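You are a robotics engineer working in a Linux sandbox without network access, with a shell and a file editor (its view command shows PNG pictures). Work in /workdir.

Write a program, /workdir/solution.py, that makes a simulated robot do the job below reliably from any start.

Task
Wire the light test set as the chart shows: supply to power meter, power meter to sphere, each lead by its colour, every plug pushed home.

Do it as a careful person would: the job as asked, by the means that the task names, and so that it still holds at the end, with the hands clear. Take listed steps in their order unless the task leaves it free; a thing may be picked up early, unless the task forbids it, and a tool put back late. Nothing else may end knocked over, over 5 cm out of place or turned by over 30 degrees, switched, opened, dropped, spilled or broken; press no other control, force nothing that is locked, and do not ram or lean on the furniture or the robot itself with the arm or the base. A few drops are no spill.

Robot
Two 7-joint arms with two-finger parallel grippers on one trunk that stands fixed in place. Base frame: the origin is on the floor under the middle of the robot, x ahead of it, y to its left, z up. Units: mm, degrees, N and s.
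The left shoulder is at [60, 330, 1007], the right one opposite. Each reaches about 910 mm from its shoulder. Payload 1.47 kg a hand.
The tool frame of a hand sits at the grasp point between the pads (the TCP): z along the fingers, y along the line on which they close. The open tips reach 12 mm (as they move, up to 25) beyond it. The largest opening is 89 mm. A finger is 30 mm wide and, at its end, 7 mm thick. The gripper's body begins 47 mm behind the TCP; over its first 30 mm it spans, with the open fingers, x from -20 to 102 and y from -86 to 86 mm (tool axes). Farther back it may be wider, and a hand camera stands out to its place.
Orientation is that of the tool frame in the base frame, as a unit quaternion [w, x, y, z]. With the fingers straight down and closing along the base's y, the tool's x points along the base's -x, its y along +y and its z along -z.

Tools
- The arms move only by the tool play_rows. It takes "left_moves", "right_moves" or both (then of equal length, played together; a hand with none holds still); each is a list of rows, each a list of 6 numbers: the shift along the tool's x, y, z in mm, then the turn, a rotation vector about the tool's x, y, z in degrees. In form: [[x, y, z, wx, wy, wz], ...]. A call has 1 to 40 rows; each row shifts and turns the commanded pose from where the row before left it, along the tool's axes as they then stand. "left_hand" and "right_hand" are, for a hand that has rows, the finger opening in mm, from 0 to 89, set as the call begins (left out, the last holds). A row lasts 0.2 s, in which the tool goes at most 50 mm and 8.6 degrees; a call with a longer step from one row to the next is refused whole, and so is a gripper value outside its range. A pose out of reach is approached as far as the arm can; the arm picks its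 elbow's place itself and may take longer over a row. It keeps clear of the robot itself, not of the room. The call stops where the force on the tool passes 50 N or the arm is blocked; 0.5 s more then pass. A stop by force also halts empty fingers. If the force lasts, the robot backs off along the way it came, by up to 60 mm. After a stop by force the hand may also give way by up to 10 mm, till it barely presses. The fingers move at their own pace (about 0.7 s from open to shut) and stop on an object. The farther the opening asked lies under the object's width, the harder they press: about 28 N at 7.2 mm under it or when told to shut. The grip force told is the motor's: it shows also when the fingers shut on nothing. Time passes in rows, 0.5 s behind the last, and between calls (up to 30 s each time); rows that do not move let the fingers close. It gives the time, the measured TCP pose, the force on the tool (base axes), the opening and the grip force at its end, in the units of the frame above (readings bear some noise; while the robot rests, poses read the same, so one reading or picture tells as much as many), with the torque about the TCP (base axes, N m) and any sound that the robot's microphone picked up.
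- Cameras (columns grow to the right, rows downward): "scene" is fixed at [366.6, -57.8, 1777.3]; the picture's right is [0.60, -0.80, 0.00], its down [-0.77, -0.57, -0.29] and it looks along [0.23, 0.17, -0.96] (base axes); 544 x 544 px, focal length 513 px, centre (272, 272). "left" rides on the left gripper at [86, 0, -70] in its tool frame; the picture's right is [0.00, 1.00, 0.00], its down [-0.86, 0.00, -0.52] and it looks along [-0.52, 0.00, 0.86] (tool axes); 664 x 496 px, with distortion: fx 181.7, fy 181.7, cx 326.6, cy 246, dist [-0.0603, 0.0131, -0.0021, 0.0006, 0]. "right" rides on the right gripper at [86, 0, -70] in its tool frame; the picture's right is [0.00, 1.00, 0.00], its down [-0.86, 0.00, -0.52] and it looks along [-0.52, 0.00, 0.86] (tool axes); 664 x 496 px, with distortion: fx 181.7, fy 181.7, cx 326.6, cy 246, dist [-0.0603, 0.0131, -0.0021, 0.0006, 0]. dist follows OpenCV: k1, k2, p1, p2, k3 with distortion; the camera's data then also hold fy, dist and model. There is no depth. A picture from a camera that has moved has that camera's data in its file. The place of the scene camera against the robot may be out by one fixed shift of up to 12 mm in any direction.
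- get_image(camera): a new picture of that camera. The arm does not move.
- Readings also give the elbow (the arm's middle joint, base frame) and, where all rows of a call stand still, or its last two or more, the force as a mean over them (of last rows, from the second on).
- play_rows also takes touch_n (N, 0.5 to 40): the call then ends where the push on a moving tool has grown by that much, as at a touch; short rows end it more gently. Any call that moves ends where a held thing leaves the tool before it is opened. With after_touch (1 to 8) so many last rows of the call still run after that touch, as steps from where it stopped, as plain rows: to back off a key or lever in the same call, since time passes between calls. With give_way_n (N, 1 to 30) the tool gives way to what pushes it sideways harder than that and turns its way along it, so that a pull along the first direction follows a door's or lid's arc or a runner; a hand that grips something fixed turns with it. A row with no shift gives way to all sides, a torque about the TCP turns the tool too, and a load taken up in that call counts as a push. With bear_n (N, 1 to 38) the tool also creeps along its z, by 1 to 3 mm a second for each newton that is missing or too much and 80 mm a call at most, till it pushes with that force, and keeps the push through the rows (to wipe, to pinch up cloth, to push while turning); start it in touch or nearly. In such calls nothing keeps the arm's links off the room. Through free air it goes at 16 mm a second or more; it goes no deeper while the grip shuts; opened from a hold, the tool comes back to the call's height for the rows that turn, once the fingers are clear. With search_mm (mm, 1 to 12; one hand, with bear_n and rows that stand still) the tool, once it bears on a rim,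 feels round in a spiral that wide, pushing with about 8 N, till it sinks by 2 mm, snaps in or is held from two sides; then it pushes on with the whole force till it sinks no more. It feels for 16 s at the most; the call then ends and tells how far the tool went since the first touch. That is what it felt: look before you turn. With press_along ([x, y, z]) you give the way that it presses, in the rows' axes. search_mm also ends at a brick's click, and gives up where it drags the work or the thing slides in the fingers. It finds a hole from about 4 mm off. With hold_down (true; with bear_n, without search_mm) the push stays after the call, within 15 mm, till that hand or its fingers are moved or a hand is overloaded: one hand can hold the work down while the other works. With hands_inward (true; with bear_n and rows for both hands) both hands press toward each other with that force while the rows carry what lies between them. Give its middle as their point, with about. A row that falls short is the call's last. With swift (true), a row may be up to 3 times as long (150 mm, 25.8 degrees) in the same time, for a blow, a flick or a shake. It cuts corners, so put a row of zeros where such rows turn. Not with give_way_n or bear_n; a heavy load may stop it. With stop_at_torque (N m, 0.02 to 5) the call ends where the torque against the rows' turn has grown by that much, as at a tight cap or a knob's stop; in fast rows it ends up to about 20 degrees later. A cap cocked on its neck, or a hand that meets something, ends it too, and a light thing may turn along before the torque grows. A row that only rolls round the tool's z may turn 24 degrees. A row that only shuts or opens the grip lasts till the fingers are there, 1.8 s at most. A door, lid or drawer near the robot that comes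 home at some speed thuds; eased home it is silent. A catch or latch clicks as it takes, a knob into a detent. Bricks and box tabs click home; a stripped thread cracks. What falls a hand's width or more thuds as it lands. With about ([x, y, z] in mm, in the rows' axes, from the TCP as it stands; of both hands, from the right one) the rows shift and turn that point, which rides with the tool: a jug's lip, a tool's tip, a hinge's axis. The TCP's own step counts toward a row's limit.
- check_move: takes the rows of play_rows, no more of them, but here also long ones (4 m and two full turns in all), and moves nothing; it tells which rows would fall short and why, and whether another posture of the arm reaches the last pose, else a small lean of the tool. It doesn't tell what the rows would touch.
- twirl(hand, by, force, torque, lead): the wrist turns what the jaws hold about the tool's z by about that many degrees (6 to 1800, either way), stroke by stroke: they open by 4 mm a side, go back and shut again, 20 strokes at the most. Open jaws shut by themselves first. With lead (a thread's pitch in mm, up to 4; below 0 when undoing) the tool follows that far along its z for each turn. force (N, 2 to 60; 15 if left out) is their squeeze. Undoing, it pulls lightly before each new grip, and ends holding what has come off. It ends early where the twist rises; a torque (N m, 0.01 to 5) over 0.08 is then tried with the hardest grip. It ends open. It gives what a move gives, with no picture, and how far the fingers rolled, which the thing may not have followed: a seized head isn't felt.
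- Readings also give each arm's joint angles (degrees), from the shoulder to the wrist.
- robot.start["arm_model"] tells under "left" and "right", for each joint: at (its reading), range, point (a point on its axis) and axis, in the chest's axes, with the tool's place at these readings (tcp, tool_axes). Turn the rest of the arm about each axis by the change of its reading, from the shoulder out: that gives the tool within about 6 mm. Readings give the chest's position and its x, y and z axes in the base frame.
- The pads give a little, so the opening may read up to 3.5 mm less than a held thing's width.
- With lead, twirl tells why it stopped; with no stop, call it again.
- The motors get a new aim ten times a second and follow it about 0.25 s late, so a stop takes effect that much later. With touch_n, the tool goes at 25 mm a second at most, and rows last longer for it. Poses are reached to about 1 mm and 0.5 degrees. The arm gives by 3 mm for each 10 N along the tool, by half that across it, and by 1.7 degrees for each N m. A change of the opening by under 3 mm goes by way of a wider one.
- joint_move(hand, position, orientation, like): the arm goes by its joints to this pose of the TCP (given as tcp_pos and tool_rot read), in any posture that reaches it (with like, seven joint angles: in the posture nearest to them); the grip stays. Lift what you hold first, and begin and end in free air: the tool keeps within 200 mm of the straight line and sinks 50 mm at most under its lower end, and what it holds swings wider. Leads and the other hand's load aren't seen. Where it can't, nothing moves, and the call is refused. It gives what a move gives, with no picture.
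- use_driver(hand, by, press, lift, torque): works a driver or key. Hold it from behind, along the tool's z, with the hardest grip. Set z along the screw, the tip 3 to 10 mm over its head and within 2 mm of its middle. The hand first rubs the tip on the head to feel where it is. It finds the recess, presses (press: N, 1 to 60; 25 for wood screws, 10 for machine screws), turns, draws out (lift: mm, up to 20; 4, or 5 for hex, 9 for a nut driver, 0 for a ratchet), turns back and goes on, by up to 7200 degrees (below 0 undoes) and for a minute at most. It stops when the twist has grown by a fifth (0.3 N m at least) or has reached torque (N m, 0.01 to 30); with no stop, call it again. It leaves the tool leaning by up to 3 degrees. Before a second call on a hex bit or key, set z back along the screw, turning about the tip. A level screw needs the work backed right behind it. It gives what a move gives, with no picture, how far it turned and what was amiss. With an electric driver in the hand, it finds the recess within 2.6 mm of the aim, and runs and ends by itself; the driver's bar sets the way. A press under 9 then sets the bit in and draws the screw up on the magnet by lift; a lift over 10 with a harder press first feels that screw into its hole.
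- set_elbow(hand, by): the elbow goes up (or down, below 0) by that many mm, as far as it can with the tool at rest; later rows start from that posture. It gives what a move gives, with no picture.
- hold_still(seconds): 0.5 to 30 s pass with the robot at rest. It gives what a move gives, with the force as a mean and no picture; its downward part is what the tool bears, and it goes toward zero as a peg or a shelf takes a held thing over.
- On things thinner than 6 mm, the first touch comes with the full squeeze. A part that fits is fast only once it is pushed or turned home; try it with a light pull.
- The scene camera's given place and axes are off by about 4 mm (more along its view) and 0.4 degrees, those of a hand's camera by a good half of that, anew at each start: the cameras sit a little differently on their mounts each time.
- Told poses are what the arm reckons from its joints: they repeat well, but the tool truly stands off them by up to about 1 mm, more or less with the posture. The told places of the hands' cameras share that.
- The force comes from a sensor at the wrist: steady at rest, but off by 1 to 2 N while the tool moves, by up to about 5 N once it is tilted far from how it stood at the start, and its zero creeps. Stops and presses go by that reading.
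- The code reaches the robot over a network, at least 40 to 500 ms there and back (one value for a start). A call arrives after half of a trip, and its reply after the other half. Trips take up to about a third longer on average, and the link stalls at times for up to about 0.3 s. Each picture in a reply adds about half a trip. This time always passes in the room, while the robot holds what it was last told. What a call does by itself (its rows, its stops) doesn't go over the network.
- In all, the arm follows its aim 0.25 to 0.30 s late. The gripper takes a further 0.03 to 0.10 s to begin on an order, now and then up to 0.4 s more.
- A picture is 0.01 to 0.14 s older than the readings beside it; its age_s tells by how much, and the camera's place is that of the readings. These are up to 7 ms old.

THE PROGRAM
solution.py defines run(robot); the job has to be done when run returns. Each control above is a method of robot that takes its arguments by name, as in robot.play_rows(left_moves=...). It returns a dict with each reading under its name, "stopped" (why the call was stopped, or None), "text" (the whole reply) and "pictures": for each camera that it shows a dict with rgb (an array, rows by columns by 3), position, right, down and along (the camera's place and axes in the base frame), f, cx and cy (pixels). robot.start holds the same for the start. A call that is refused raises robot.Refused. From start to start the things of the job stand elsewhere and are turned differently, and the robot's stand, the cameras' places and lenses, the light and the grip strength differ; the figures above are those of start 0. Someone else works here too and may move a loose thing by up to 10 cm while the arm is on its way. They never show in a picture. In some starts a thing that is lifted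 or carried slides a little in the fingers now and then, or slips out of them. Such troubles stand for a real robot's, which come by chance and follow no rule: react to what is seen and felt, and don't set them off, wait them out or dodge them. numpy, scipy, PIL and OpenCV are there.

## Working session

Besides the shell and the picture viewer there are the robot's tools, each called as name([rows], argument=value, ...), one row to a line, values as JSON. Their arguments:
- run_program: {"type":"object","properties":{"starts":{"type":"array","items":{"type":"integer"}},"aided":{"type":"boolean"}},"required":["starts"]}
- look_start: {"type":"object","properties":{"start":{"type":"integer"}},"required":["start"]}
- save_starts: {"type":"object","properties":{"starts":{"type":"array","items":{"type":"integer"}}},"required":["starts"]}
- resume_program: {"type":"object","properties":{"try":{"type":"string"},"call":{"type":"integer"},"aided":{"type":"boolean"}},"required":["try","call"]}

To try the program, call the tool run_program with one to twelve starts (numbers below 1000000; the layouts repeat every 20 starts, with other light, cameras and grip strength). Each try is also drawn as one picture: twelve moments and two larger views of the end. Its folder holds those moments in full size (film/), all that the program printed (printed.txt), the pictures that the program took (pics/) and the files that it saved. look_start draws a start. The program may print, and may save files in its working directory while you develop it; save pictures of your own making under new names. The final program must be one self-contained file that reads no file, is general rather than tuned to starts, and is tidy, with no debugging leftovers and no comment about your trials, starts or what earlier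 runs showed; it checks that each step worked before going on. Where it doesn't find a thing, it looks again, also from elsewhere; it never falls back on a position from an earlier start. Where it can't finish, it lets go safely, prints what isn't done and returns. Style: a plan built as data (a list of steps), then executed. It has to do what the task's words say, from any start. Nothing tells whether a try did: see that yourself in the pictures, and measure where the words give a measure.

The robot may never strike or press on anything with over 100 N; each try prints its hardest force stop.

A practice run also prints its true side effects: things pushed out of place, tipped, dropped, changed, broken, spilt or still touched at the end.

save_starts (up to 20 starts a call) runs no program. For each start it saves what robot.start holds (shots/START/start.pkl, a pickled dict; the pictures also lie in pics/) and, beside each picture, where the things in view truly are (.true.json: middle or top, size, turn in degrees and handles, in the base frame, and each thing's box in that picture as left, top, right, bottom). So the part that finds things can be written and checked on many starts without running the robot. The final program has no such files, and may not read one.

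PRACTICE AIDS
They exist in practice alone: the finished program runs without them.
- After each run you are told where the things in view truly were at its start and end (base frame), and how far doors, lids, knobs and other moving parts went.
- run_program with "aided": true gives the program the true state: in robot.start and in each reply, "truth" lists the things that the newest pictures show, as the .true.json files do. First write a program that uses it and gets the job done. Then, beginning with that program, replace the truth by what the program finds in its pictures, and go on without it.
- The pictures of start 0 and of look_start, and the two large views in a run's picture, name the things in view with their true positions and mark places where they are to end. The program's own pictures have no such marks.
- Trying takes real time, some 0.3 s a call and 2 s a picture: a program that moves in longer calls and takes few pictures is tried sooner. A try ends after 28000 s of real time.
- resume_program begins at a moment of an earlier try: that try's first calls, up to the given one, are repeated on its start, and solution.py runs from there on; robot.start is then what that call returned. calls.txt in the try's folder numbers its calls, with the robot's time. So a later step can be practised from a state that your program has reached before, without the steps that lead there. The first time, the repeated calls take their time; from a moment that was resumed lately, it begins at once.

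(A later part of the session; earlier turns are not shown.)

```bash
cd /workdir/dev && wc -l p1_head.py p2_vision.py p3_arms.py p4_job.py p8_faults.py p9_debug.py && cat p1_head.py p2_vision.py
```

```text
   80 p1_head.py
  452 p2_vision.py
  189 p3_arms.py
  664 p4_job.py
   58 p8_faults.py
  105 p9_debug.py
 1548 total
"""Wire the light test set as its chart shows.

The hand cameras find the row of sockets and the loose plugs. Each plug is
taken from above, lined up with its socket in the hand's picture, felt into the
hole and pushed until it snaps home. Units: mm, degrees, N; base frame.
"""
import re
from collections import Counter
from contextlib import suppress
from dataclasses import dataclass, replace
from functools import cached_property, lru_cache
from itertools import product
from statistics import median_low
from typing import Callable

import cv2
import numpy as np
from scipy import ndimage, optimize
from scipy.spatial.transform import Rotation

# ---------------------------------------------------------------- the test set

# The chart, in the task's two stages: (colour, left socket, right socket).
CHART = (
    (("red", "supply L", "meter IN L"), ("black", "supply N", "meter IN N")),
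    (("yellow", "meter OUT L", "sphere L"), ("blue", "meter OUT N", "sphere N")),
)
STAGES = [[socket for _, *sockets in stage for socket in sockets] for stage in CHART]
SOCKET_COLOUR = {socket: colour for stage in CHART for colour, *sockets in stage for socket in sockets}
# The sockets from left to right, with their distance from the first one.
SOCKET_ROW = {
    "supply L": 0, "supply N": 60, "meter IN L": 165, "meter IN N": 220,
    "meter OUT L": 300, "meter OUT N": 355, "sphere N": 460, "sphere L": 520,
}
SOCKET_HEIGHT = 40.0    # over the bench, as are the next two
CASE_HEIGHT = 105.0
SPHERE_HEIGHT = 200.0
SPHERE_DEPTH = 140.0    # behind the sockets
SPHERE_RADIUS = 96.0
RING_RADIUS = 10.0
HOLE_RADIUS = 2.5

# A plug, measured along its axis from the middle of its body towards the pin.
PLUG_RADIUS = 7.0
BODY_END = 16.0
PIN_END = 32.0
SLEEVE_END = -26.0
SLEEVE_RADIUS = 3.9
CABLE_RADIUS = 2.0
CABLE_LENGTH = 360.0

# A finger.
FINGER_END = 25.0    # beyond the TCP, with the gripper nearly shut
FINGER_HALF_WIDTH = 15.0
FINGER_THICKNESS = 7.0
# Two corners of the box that a wide open finger looks like, in the tool's axes; y counts from the opening.
OPEN_FINGER = ((-14.0, 1.0, -30.0), (14.0, 8.0, 10.8))

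# The leads' colours, as log(red / green) and log(blue / green).
CHROMA = {"red": (0.9, -0.13), "black": (0.0, -0.04), "yellow": (0.1, -0.9), "blue": (-0.38, 0.45)}

UP = np.array([0.0, 0.0, 1.0])


class Setback(Exception):
    """A step did not work out; the text says what was seen or felt."""


def unit(v):
    return v / np.linalg.norm(v, axis=-1, keepdims=True)


def heading(yaw):
    return np.array([np.cos(np.radians(yaw)), np.sin(np.radians(yaw)), 0.0])


def wrap(angle):
    return (angle + 180.0) % 360.0 - 180.0


# ---------------------------------------------------------------------- vision

FINGER_ROW = 8    # the fingers begin at least this many rows under a picture's centre


@lru_cache(maxsize=None)
def lens_rays(shape, fx, fy, cx, cy, dist):
    """The direction of each pixel in the camera's axes."""
    rows, cols = np.indices(shape, dtype=float)
    seen_x, seen_y = (cols - cx) / fx, (rows - cy) / fy
    x, y = seen_x, seen_y
    for _ in range(25):
        bent_x, bent_y = distort(x, y, dist)
        x, y = x + 0.6 * (seen_x - bent_x), y + 0.6 * (seen_y - bent_y)
    return unit(np.dstack([x, y, np.ones(shape)]))


def distort(x, y, dist):
    k1, k2, p1, p2, k3 = dist
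    r2 = x * x + y * y
    gain = 1 + r2 * (k1 + r2 * (k2 + r2 * k3))
    return (x * gain + 2 * p1 * x * y + p2 * (r2 + 2 * x * x),
            y * gain + p1 * (r2 + 2 * y * y) + 2 * p2 * x * y)


class View:
    """A hand camera's picture together with the place it was taken from."""

    def __init__(self, picture, mount_error=0.0):
        self.rgb = np.asarray(picture["rgb"], np.float32)
        self.origin = np.asarray(picture["position"], float) + mount_error
        self.axes = np.array([picture["right"], picture["down"], picture["along"]], float)
        self.lens = (picture["f"], picture.get("fy", picture["f"]), picture["cx"] - 0.5, picture["cy"] - 0.5)
        self.dist = tuple(float(k) for k in picture.get("dist", [0] * 5))
        self.grey = self.rgb.mean(axis=2)
        self.usable = np.indices(self.grey.shape)[0] < self.lens[3] + FINGER_ROW

    @cached_property
    def rays(self):
        return lens_rays(self.grey.shape, *self.lens, self.dist) @ self.axes

    def keep_to_bench(self, panel, bench):
        """Leave out the pixels that look past the bench in front of the panel."""
        fall = np.maximum(-self.rays[..., 2:], 1e-3)
        self.usable &= panel.gap(self.origin + self.rays * (self.origin[2] - bench) / fall) > 4.0

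    def project(self, points):
        local = (points - self.origin) @ self.axes.T
        depth = np.maximum(local[..., 2], 1e-3)
        x, y = distort(np.clip(local[..., 0] / depth, -4, 4), np.clip(local[..., 1] / depth, -4, 4), self.dist)
        fx, fy, cx, cy = self.lens
        return np.stack([cx + fx * x, cy + fy * y], axis=-1)

    def sample(self, image, points):
        """The image's values where these points (rows by columns by 3) show; 0 outside it."""
        pixels = self.project(points).astype(np.float32)
        return cv2.remap(image.astype(np.float32), pixels[..., 0], pixels[..., 1], cv2.INTER_LINEAR)

    def colours_at(self, points):
        return self.sample(self.rgb, points) + 10.0

    @cached_property
    def chroma(self):
        rgb = cv2.GaussianBlur(self.rgb, (0, 0), 0.6) + 10.0
        return np.log(rgb[..., ::2] / rgb[..., 1:2])

    @cached_property
    def mat(self):
        """Pixels that show the bench's green mat."""
        red, blue = self.chroma[..., 0], self.chroma[..., 1]
        return (red < -0.2) & (blue < -0.1) & (blue > -0.55) & self.usable

    @cached_property
    def shares(self):
        """For each lead's colour, how much of each pixel it fills, judged against the mat nearby."""
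        weight = ndimage.binary_erosion(self.mat, iterations=2).astype(np.float32)
        spread = [cv2.GaussianBlur(np.dstack([self.chroma * weight[..., None], weight]), (0, 0), sigma)
                  for sigma in (6, 30)]
        total = spread[0] + 0.02 * spread[1] + 1e-6 * np.array([-1.0, -0.27, 1.0])
        ground = total[..., :2] / total[..., 2:]
        red, blue = self.chroma[..., 0], self.chroma[..., 1]
        cores = {"red": (red > 0.3) & (blue > -0.5), "yellow": (red > -0.35) & (blue < -0.5), "blue": blue > 0.17}
        # A bright colour's blurred rim passes through grey.
        rims = ndimage.binary_dilation(cores["red"] | cores["yellow"] | cores["blue"], iterations=3)
        cores["black"] = (red > -0.35) & ~rims
        nearest = np.argmin([cv2.distanceTransform((~core).astype(np.uint8), cv2.DIST_L2, 3)
                             for core in cores.values()], axis=0)
        shares = {}
        for k, colour in enumerate(cores):
            way = np.array(CHROMA[colour]) - ground
            along = ((self.chroma - ground) * way).sum(axis=2) / (way * way).sum(axis=2)
            shares[colour] = np.clip(along, 0, 1) * (nearest == k) * self.usable
        return shares

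    def others(self, colour):
        """How much of each pixel the other leads fill."""
        return sum(share for other, share in self.shares.items() if other != colour)


def sheet(centre, right, down, half_width, half_height, step):
    """A grid of points on a plane, laid out like a picture."""
    cols, rows = (np.arange(-round(half / step), round(half / step) + 1) * step for half in (half_width, half_height))
    return centre + cols[None, :, None] * right + rows[:, None, None] * down


def ring_pattern(reach, step):
    """A socket as it looks from the front: dark hole, grey ring, light panel."""
    half = round(reach / step)
    radius = np.hypot(*np.mgrid[-half:half + 1, -half:half + 1]) * step
    edge = lambda at: np.clip((radius - at) / max(step, 1.5) + 0.5, 0, 1)
    return (0.6 * edge(HOLE_RADIUS) + 0.4 * edge(RING_RADIUS)).astype(np.float32)


def disc(size):
    return cv2.getStructuringElement(cv2.MORPH_ELLIPSE, (size, size))


def match(image, pattern):
    """The likeness of the image to the pattern round each pixel, from -1 to 1."""
    rows, cols = (size // 2 for size in pattern.shape)
    likeness = cv2.matchTemplate(image, pattern, cv2.TM_CCOEFF_NORMED)
    return np.pad(likeness, ((rows, rows), (cols, cols)), constant_values=-1)


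def best_place(points, likeness):
    index = np.unravel_index(np.argmax(likeness), likeness.shape)
    return points[index], float(likeness[index])


@dataclass
class Panel:
    """The instruments' common front: the first socket's place and the way the plugs go in."""
    first: np.ndarray
    yaw: float

    @property
    def inward(self):
        return heading(self.yaw)

    @property
    def right(self):
        return heading(self.yaw - 90)

    def socket(self, name):
        return self.first + SOCKET_ROW[name] * self.right

    def gap(self, points):
        """How far the points lie in front of the panel."""
        return (self.first - points) @ self.inward


def find_mount_error(view, position, frame, width):
    """How far the camera truly sits from its told place, judged by the open fingertips; None if unclear."""
    step, lines, misses = 0.2, [], []
    for side in (-1, 1):
        box = (np.array(OPEN_FINGER) + [0, width / 2, 0]) * [1, side, 1]
        tip = position + frame @ [box[1, 0] - 4.0, box[0, 1], box[1, 2]]
        ahead = unit(np.cross(frame[:, 1], tip - view.origin))
        rays = (sheet(tip, frame[:, 1], ahead, 12, 10, step) - view.origin) @ frame
        ends = (box - (view.origin - position) @ frame) / rays[..., None, :]
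        beside = ends.min(axis=2).max(axis=2) > ends.max(axis=2).min(axis=2)
        points = sheet(tip, frame[:, 1], ahead, 24, 22, step)
        tone = np.log(view.colours_at(points)[..., 1])
        place, likeness = best_place(points, match(tone, cv2.GaussianBlur(beside.astype(np.float32), (0, 0), 3)))
        if likeness < 0.8:
            return None
        sight = unit(place - view.origin)
        lines.append(np.eye(3) - np.outer(sight, sight))
        misses.append(lines[-1] @ (tip - view.origin))
    return np.linalg.solve(sum(lines), sum(misses))


def find_hole(view, panel, socket):
    """The socket's hole as it shows between the fingers; None if it does not."""
    points = sheet(panel.socket(socket), panel.right, -UP, 11, 12, 0.2)
    place, likeness = best_place(points, match(view.sample(view.grey, points), ring_pattern(5, 0.2)))
    return place if likeness > 0.7 else None


def spot_sockets(view):
    """Points on the lines of sight to the sockets, by name, and a first guess of the panel."""
    step, right = 2.0, heading(-90)
    pattern = ring_pattern(14, step)
    shifts = [round(offset / step) for offset in SOCKET_ROW.values()]
    best, first = 0.0, None
    for distance in 120 * 1.015 ** np.arange(105):
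        points = sheet(view.origin + [distance, 0, -200], right, -UP, 760, 130, step)
        likeness = ndimage.maximum_filter(match(view.sample(view.grey, points), pattern), 5).clip(0) ** 2
        width = likeness.shape[1] - shifts[-1]
        place, score = best_place(points, sum(likeness[:, shift:shift + width] for shift in shifts))
        if score > best:
            best, first = score, place
    sights = {}
    if first is not None:
        for name, offset in SOCKET_ROW.items():
            points = sheet(first + offset * right, right, -UP, 24, 24, 0.5)
            place, likeness = best_place(points, match(view.sample(view.grey, points), ring_pattern(13, 0.5)))
            if likeness > 0.6:
                sights[name] = place
    return sights, first


def find_panel(views):
    """Fit the row of sockets to what the views show of it; None where they do not agree."""
    sights, guess = [], None
    for view in views:
        found, first = spot_sockets(view)
        if len(found) >= 5:
            sights += [(name, view.origin, unit(place - view.origin)) for name, place in found.items()]
            guess = first
    if len({name for name, _, _ in sights}) < len(SOCKET_ROW):
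        return None

    def misses(x):
        panel = Panel(x[:3], x[3])
        return np.concatenate([np.cross(panel.socket(name) - origin, ray) for name, origin, ray in sights])

    fit = optimize.least_squares(misses, [*guess, 0.0], loss="soft_l1", f_scale=2.0)
    return Panel(fit.x[:3], fit.x[3]) if np.sqrt(np.mean(fit.fun ** 2)) < 3.0 else None


@dataclass
class Rod:
    """A round piece of a lead, reaching from start to end along its axis."""
    centre: np.ndarray
    axis: np.ndarray
    radius: float
    start: float
    end: float

    def cover(self, origin, rays, margin=0.0):
        """How much of each line of sight the rod covers, with a pixel's worth of blur."""
        radius, start, end = self.radius + margin, self.start - margin, self.end + margin
        offset = origin - self.centre
        blur = np.linalg.norm(offset) / 400
        along = rays @ self.axis
        across = rays - along[..., None] * self.axis
        across2 = np.maximum((across * across).sum(axis=-1), 1e-6)
        aside = offset - (offset @ self.axis) * self.axis
        nearest = -(across @ aside) / across2
        miss = np.linalg.norm(aside + nearest[..., None] * across, axis=-1)
        chord = np.abs(along) * np.sqrt(np.maximum(radius ** 2 - miss ** 2, 0) / across2)
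        at = offset @ self.axis + nearest * along
        inside = np.minimum(radius - miss, np.minimum(at + chord - start, end - at + chord) * np.sqrt(across2))
        return 0.5 + 0.5 * np.tanh(0.5 * inside / blur)


def cover(rods, origin, rays, margin=0.0):
    return np.max([rod.cover(origin, rays, margin) for rod in rods], axis=0)


@dataclass
class Plug:
    """A level plug: its colour, the middle of its body, the way its pin points, and how well it matched."""
    colour: str
    centre: np.ndarray
    yaw: float
    misfit: float = 0.0

    @property
    def axis(self):
        return heading(self.yaw)

    @property
    def shell(self):
        """The coloured parts: body and sleeve."""
        return [Rod(self.centre, self.axis, PLUG_RADIUS + 0.2, -BODY_END, BODY_END),
                Rod(self.centre, self.axis, SLEEVE_RADIUS, SLEEVE_END, 0.0)]

    @property
    def pin(self):
        return Rod(self.centre, self.axis, CABLE_RADIUS, BODY_END, PIN_END)

    @property
    def tail(self):
        """The cable's first stretch."""
        return Rod(self.centre, self.axis, CABLE_RADIUS, SLEEVE_END - 20.0, SLEEVE_END)

    def masked(self, view, points):
        """How much of what the view shows at these points is this plug."""
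        rays = unit(points - view.origin)
        own = view.sample(view.shares[self.colour], points)
        own *= cover([*self.shell, self.tail], view.origin, rays, 2.5) > 0.5
        return np.maximum(own, self.pin.cover(view.origin, rays, 2.0) > 0.5)


class Stretch(Plug):
    """A short stretch of bare cable, held like a plug; its axis points to the plug's end of the lead."""

    def masked(self, view, points):
        rod = Rod(self.centre, self.axis, CABLE_RADIUS, -60.0, 60.0)
        own = view.sample(view.shares[self.colour], points)
        return own * (rod.cover(view.origin, unit(points - view.origin), 8.0) > 0.5)


def fit_plug(view, guess):
    """Move a plug's outline onto the pixels of its colour, passing over those that other leads hide."""
    sight = guess.centre - view.origin
    near = view.usable & (view.rays @ unit(sight) > np.cos(np.arctan(38 / np.linalg.norm(sight))))
    hidden = ndimage.binary_dilation(view.others(guess.colour) > 0.3)[near]
    rays, target = view.rays[near], np.clip((view.shares[guess.colour][near] - 0.2) / 0.5, 0, 1)
    placed = lambda x: Plug(guess.colour, np.array([x[0], x[1], guess.centre[2]]), wrap(x[2]))
    x = [*guess.centre[:2], guess.yaw]
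    for _ in range(2):
        plug = placed(x)
        shell = cover(plug.shell, view.origin, rays) > 0.5
        ends = cover([plug.pin, plug.tail], view.origin, rays, 1.5) > 0.5
        used = (cover(plug.shell, view.origin, rays, 5.0) > 0.5) & (shell | ~ends) & ~hidden
        if (used & shell).sum() < 20:
            return replace(guess, misfit=np.inf)
        fit = optimize.least_squares(lambda p: cover(placed(p).shell, view.origin, rays[used]) - target[used], x,
                                     x_scale=[1, 1, 4], diff_step=1e-4, max_nfev=15)
        x = fit.x
    plug = placed(x)
    shell = cover(plug.shell, view.origin, rays)
    shown = max(shell[used].sum(), 1.0)
    return replace(plug, misfit=float(np.sum(fit.fun ** 2) / shown + 0.15 * (1 - shown / max(shell.sum(), 1.0))))


def trace_cable(view, plug, length):
    """The cable from the plug's rear end on, as stretches 6 mm apart, as far as it can be followed."""
    scent = cv2.GaussianBlur(view.shares[plug.colour] + 0.5 * view.others(plug.colour), (0, 0), 1.0)
    point, yaw, path = plug.centre + SLEEVE_END * plug.axis - 3.0 * UP, plug.yaw, []
    turns = np.arange(-27.0, 28.0, 3.0)
    for _ in range(round(length / 6.0)):
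        fan = point - np.arange(4.0, 15.0, 2.0)[:, None, None] * np.array([heading(yaw + turn) for turn in turns])
        strength = view.sample(scent, fan).mean(axis=0) - 0.002 * np.abs(turns)
        if strength.max() < 0.2:
            break
        yaw += turns[np.argmax(strength)]
        point = point - 6.0 * heading(yaw)
        path.append(Stretch(plug.colour, point, yaw))
    return path


def right_way_round(view, plug):
    """What speaks for the way the plug points: a cable behind it, best of its own colour, and the panel ahead."""
    tail = [view.sample(view.shares[plug.colour], part.centre[None, None]).item() > 0.3
            for part in trace_cable(view, plug, 48.0)]
    return 0.015 * (len(tail) + sum(tail)) + 0.025 * plug.axis[0] - plug.misfit


def underpasses(view, plug, colour):
    """The places where the plug's cable goes out of sight under a lead of this colour, and soon comes out again."""
    path = [plug, *trace_cable(view, plug, CABLE_LENGTH / 2)]
    points = np.concatenate([sheet(part.centre, heading(part.yaw - 90), -part.axis, 8, 3, 1.0) for part in path])
    tone, own = np.log(view.colours_at(points)), view.sample(view.shares[plug.colour], points)
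    unlike = np.linalg.norm(tone - np.median(tone[own >= 0.8 * own.max()], axis=0), axis=2).min(axis=1)
    seen = np.pad(own.max(axis=1) > 0.45, 20, constant_values=(True, False))
    followed = np.logical_and.accumulate(ndimage.binary_closing(seen, np.ones(40))[20:-20])
    bench = view.sample(cv2.morphologyEx(view.mat.astype(np.uint8), cv2.MORPH_CLOSE, disc(25)), points)
    over, others = view.sample(view.shares[colour], points), view.sample(view.others(plug.colour), points)
    met = (over.max(axis=1) > 0.4) & (over.sum(axis=1) > others.sum(axis=1) / 2)
    return points[followed & met & (unlike > 0.4) & (bench.min(axis=1) > 0.99)].mean(axis=1)


def find_plugs(view, colour, bench, seated):
    """The loose plugs of one colour that the view shows from steeply above, best match first."""
    foot = np.array([*view.origin[:2], bench + PLUG_RADIUS])
    points = sheet(foot, heading(-90), heading(180), 330, 330, 1.0)
    steep = np.linalg.norm(points - foot, axis=2) < 1.3 * (view.origin[2] - foot[2])
    free = np.zeros(points.shape[:2], np.uint8)
    mat = np.argwhere(ndimage.binary_opening(view.sample(view.mat, points) > 0.5, iterations=4))
    if len(mat) > 2:
        cv2.fillConvexPoly(free, cv2.convexHull(mat[:, ::-1].astype(np.int32)), 1)
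    for plug in seated:
        if plug.colour == colour:
            free[cover(plug.shell, view.origin, unit(points - view.origin), 3.0) > 0.5] = 0
    own = (view.sample(view.shares[colour], points) > 0.45) * free
    across = (view.sample(view.others(colour), points) > 0.3) * cv2.dilate(own, disc(11))
    plugs = []
    for solid in (own, own | across):
        labels, count = ndimage.label(cv2.morphologyEx(solid, cv2.MORPH_OPEN, disc(9)))
        for label in range(1, count + 1):
            blob = labels == label
            if not 130 < own[blob].sum() < 2500 or steep[blob].mean() < 0.5:
                continue
            middle, long_way = points[blob].mean(axis=0), np.linalg.eigh(np.cov(points[blob][:, :2].T))[1][:, 1]
            if any(np.linalg.norm(middle - plug.centre) < 12 and plug.misfit < 0.1 for plug in plugs):
                continue
            yaw = np.degrees(np.arctan2(long_way[1], long_way[0]))
            both_ways = [fit_plug(view, Plug(colour, middle, yaw + turn)) for turn in (0, 180)]
            plugs.append(max(both_ways, key=lambda plug: right_way_round(view, plug)))
    return distinct(plug for plug in plugs if plug.misfit < 0.28)


def find_stretches(view, colour, bench):
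    """Straight stretches of this colour's cable that lie right under the camera."""
    points = sheet(np.array([*view.origin[:2], bench + CABLE_RADIUS]), heading(-90), heading(180), 90, 90, 1.0)
    cable = points[view.sample(view.shares[colour], points) > 0.45]
    for point in cable[::60]:
        near = cable[np.linalg.norm(cable - point, axis=1) < 15.0]
        spread, ways = np.linalg.eigh(np.cov(near[:, :2].T, bias=True))
        if spread[0] < 4.0 and spread[1] > 50.0:
            yield Stretch(colour, near.mean(axis=0), np.degrees(np.arctan2(ways[1, 1], ways[0, 1])))


def distinct(plugs):
    """The best match of each plug that was seen more than once, best first."""
    kept = []
    for plug in sorted(plugs, key=lambda p: p.misfit):
        if all(np.linalg.norm(plug.centre - other.centre) > 13 for other in kept):
            kept.append(plug)
    return kept


def in_the_way(views, points, thing):
    """How many of the points hold something besides the thing: a view shows another lead there, and none the mat."""
    taken, free = np.zeros((2, *points.shape[:2]), bool)
    for view in views:
        filled = view.sample(view.others(None), points)
        taken |= filled - thing.masked(view, points) > 0.4
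        free |= (filled <= 0.4) & (view.sample(view.usable, points) > 0.99)
    return int((taken & ~free).sum())


def crossing(view, share, start, end):
    """How much of the strip between two places is filled by these shares of the view's pixels."""
    way = unit((end - start) * [1, 1, 0])
    strip = sheet((start + end) / 2, np.cross(way, UP), way, 10, np.linalg.norm(end - start) / 2 + 15, 2.0)
    return int((view.sample(share, strip) > 0.4).sum())


def colour_of(view, plug, start, end):
    """The lead's colour nearest to that of the plug's top between two places on its axis."""
    middle = plug.centre + (start + end) / 2 * plug.axis + (PLUG_RADIUS - 1.0) * UP
    rgb = np.median(view.colours_at(sheet(middle, heading(plug.yaw - 90), plug.axis, 2, (end - start) / 2, 1.0)),
                    axis=(0, 1))
    return min(CHROMA, key=lambda name: np.linalg.norm(np.log(rgb[::2] / rgb[1]) - CHROMA[name]))


def find_slide(view, plug):
    """How far a held plug's front end shows off its due place, against the panel; None if it does not show."""
    step, front, right = 0.25, plug.centre + BODY_END * plug.axis, heading(plug.yaw - 90)
    ahead = unit(np.cross(right, front - view.origin))
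    edge = front + PLUG_RADIUS * (UP @ ahead) * ahead
    window = sheet(edge, right, ahead, 5, 6, step)
    pattern = cover(plug.shell, view.origin, unit(window - view.origin)).astype(np.float32)
    points = sheet(edge, right, ahead, 5.5, 16, step)
    tone = np.log(view.colours_at(points))
    likeness = np.max([np.abs(match(image, pattern))
                       for image in (tone[..., 1], tone[..., 0] - tone[..., 2])], axis=0)
    likeness[match(tone[..., 1], pattern) == -1] = 0
    place, score = best_place(points, likeness)
    return float((place - edge) @ ahead) if score > 0.7 else None


def shows_plug(view, plug):
    """Whether the view shows a plug of this colour, with its cable, standing out of the panel here."""
    tail = sheet(plug.centre + (SLEEVE_END - 6.0) * plug.axis, heading(plug.yaw - 90), plug.axis, 5, 6, 1.0)
    cable = view.sample(view.shares[plug.colour], tail).max(axis=1)
    return colour_of(view, plug, -12.0, -4.0) == plug.colour and np.median(cable) > 0.45
```

```bash
cd /workdir/dev && cat p3_arms.py
```

```text
# ------------------------------------------------------------------------ arms

STILL = [0.0] * 6
REST_PLACE = (400.0, 400.0, 1000.0)    # of the left hand; the right one mirrors it
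REST_JOINTS = [-123.0, 48.0, 128.0, 133.0, -36.0, 82.0, -158.0]    # elbow out, so the wrist can turn
ELBOW_SWING = 50.0
GIVE = 0.35    # mm by which a held plug yields for each N


@dataclass
class Pose:
    """A place of the TCP. The fingers point down and lean towards the heading; the camera is behind."""
    position: np.ndarray
    yaw: float = 0.0
    tilt: float = 0.0

    @property
    def frame(self):
        return Rotation.from_euler("yz", [-self.tilt, self.yaw], degrees=True).as_matrix() * [-1, 1, -1]

    def moved(self, shift):
        return replace(self, position=self.position + shift)

    def at_height(self, z):
        return self.moved((z - self.position[2]) * UP)

    def steps_to(self, goal, shift, turn):
        """Poses on the straight way to the goal, no more than shift and turn apart."""
        way, yaw, tilt = goal.position - self.position, goal.yaw - self.yaw, goal.tilt - self.tilt
        count = int(max(np.linalg.norm(way) / shift, np.hypot(yaw, tilt) / turn)) + 1
        return [Pose(self.position + part * way, self.yaw + part * yaw, self.tilt + part * tilt)
                for part in np.arange(1, count + 1) / count]


class Arm:
    """One arm with its hand and camera."""

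    def __init__(self, robot, side):
        self.robot, self.side = robot, side
        self.outward = 1.0 if side == "left" else -1.0
        self.resting_place = Pose(np.array(REST_PLACE) * [1, self.outward, 1])
        self.reply = robot.start
        self.mount_error = np.zeros(3)    # of the camera, in the tool's axes
        self.sounds = set()               # heard, and not yet attended to

    def reading(self, name):
        return np.asarray(self.reply[f"{self.side}_{name}"], float)

    @property
    def position(self):
        return self.reading("tcp_pos")

    @property
    def frame(self):
        return Rotation.from_quat(np.roll(self.reading("tool_rot"), -1)).as_matrix()

    @property
    def pose(self):
        """The measured pose, its heading counted the way the wrist has turned."""
        frame = self.frame
        yaw = np.degrees(np.arctan2(-frame[0, 1], frame[1, 1]))
        middle = 100.0 * self.outward
        return Pose(self.position, middle + wrap(yaw - middle), np.degrees(np.arctan2(-frame[2, 0], -frame[2, 2])))

    @property
    def width(self):
        return float(self.reading("gripper_width"))

    def rows_through(self, route, shift, turn):
        rows, last, frame = [], self.pose, self.frame
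        askew = Rotation.from_matrix(frame.T @ last.frame).as_rotvec(degrees=True)
        if np.linalg.norm(askew) > 1.0:
            count = int(np.linalg.norm(askew) / turn) + 1
            rows, frame = [[0, 0, 0, *askew / count]] * count, last.frame
        for goal in route:
            for pose in last.steps_to(goal, shift, turn):
                rows.append([*frame.T @ (pose.position - last.position),
                             *Rotation.from_matrix(frame.T @ pose.frame).as_rotvec(degrees=True)])
                last, frame = pose, pose.frame
        return rows

    def as_moves(self, rows):
        return {f"{self.side}_moves": [[float(value) for value in row] for row in rows]}

    def play(self, rows, opening=None, **options):
        """Play any number of rows; tells why the arm stopped, if it did."""
        if opening is not None:
            options[f"{self.side}_hand"] = float(opening)
        for start in range(0, len(rows), 40):
            self.reply = self.robot.play_rows(**self.as_moves(rows[start:start + 40]), **options)
            for line in self.reply["text"].splitlines():
                if line.startswith("heard"):
                    self.sounds.update(re.findall(r"\w+", line))
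            if self.reply["stopped"]:
                break
        return self.reply["stopped"]

    def has_heard(self, sound):
        """Whether this sound has come since it was last asked for."""
        heard = sound in self.sounds
        self.sounds.discard(sound)
        return heard

    def reaches(self, route):
        rows = self.rows_through(route, 300.0, 60.0)
        return "every row is in reach" in self.robot.check_move(**self.as_moves(rows))["text"]

    def go(self, *route, opening=None, pace=40.0, within=2.5, **options):
        """Move through free air, and close up on the last pose until it is met."""
        for _ in range(2):
            stopped = self.play(self.rows_through(route, pace, 7.0) + [STILL], opening, **options)
            if stopped:
                raise Setback(f"the {self.side} arm was stopped: {stopped}")
            route = route[-1:]
            miss = np.linalg.norm(route[0].position - self.position)
            if miss < within:
                return
        if miss > 3.0:
            raise Setback(f"the {self.side} arm stays {miss:.0f} mm short of its aim")

    def shift(self, way, pace=5.0, **options):
        """Shift the aim without turning; fit for use in contact."""
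        count = int(np.linalg.norm(way) / pace) + 1
        return self.play([[*self.frame.T @ way / count, 0, 0, 0]] * count, **options)

    def feel(self, way, force=3.0):
        """Creep along the way; tells whether something was met."""
        return bool(self.shift(way, pace=1.5, touch_n=force))

    def press(self, direction, force, wiggle=0.0, **options):
        """Bear on in a level direction, wiggling round it by so much; tells whether something snapped."""
        rows = [STILL] * 5
        if wiggle:
            ring = [np.cos(turn) * np.cross(direction, UP) + np.sin(turn) * UP for turn in np.arange(13) * np.pi / 4]
            rows += [[*self.frame.T @ way, 0, 0, 0] for way in wiggle * np.diff([0 * UP, *ring, 0 * UP], axis=0)]
        self.sounds.discard("snap")
        self.play(rows, bear_n=force, press_along=(self.frame.T @ direction).tolist(), **options)
        return self.has_heard("snap")

    def load(self, direction):
        """The force on the hand in this direction."""
        return float(self.reading("contact_force") @ direction)

    def ease(self, direction):
        """Give way along a direction until the hand neither pushes nor pulls."""
        for _ in range(4):
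            if abs(self.load(direction)) > 3.0:
                self.shift(GIVE * self.load(direction) * direction, pace=1.5)

    def set_fingers(self, opening):
        self.play([STILL] * 3, opening)

    def look(self):
        picture = self.robot.get_image(camera=self.side)["pictures"][self.side]
        return View(picture, self.frame @ self.mount_error)

    def travel(self, pose, opening):
        """Go to a high pose, and swing the elbow outward again where it has crept up or inward."""
        if not self.reaches([pose]):
            self.rest()
        self.go(pose, opening=opening)
        shoulder = np.asarray(self.robot.start["arm_model"][self.side]["point"][0]) + self.reply["chest position"]
        reach = unit(self.position - 230.0 * self.frame[:, 2] - shoulder)
        up = UP - reach[2] * reach
        elbow = self.reading("elbow") - shoulder
        high, wide = elbow @ unit(up), elbow @ np.cross(unit(up), reach) * self.outward
        swing = np.degrees(np.arctan2(wide, high))
        if swing < 3.0:
            self.rest()
            self.go(pose)
        elif swing < ELBOW_SWING - 12.0:
            drop = (np.hypot(high, wide) * np.cos(np.radians(ELBOW_SWING)) - high) * np.linalg.norm(up)
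            self.reply = self.robot.set_elbow(hand=self.side, by=float(drop))

    def rest(self):
        """Go to the resting place at the side, and take the resting posture there."""
        place = self.resting_place
        for lift in (0.0, 50.0, 100.0):
            self.play(self.rows_through([place.moved(lift * UP)], 40.0, 7.0))
            if np.abs(self.reading("joint angles") - REST_JOINTS).max() < 25:
                break
            with suppress(self.robot.Refused):
                self.reply = self.robot.joint_move(
                    hand=self.side, position=place.position.tolist(), like=REST_JOINTS,
                    orientation=np.roll(Rotation.from_matrix(place.frame).as_quat(), 1).tolist())
                break
        self.go(place)
```

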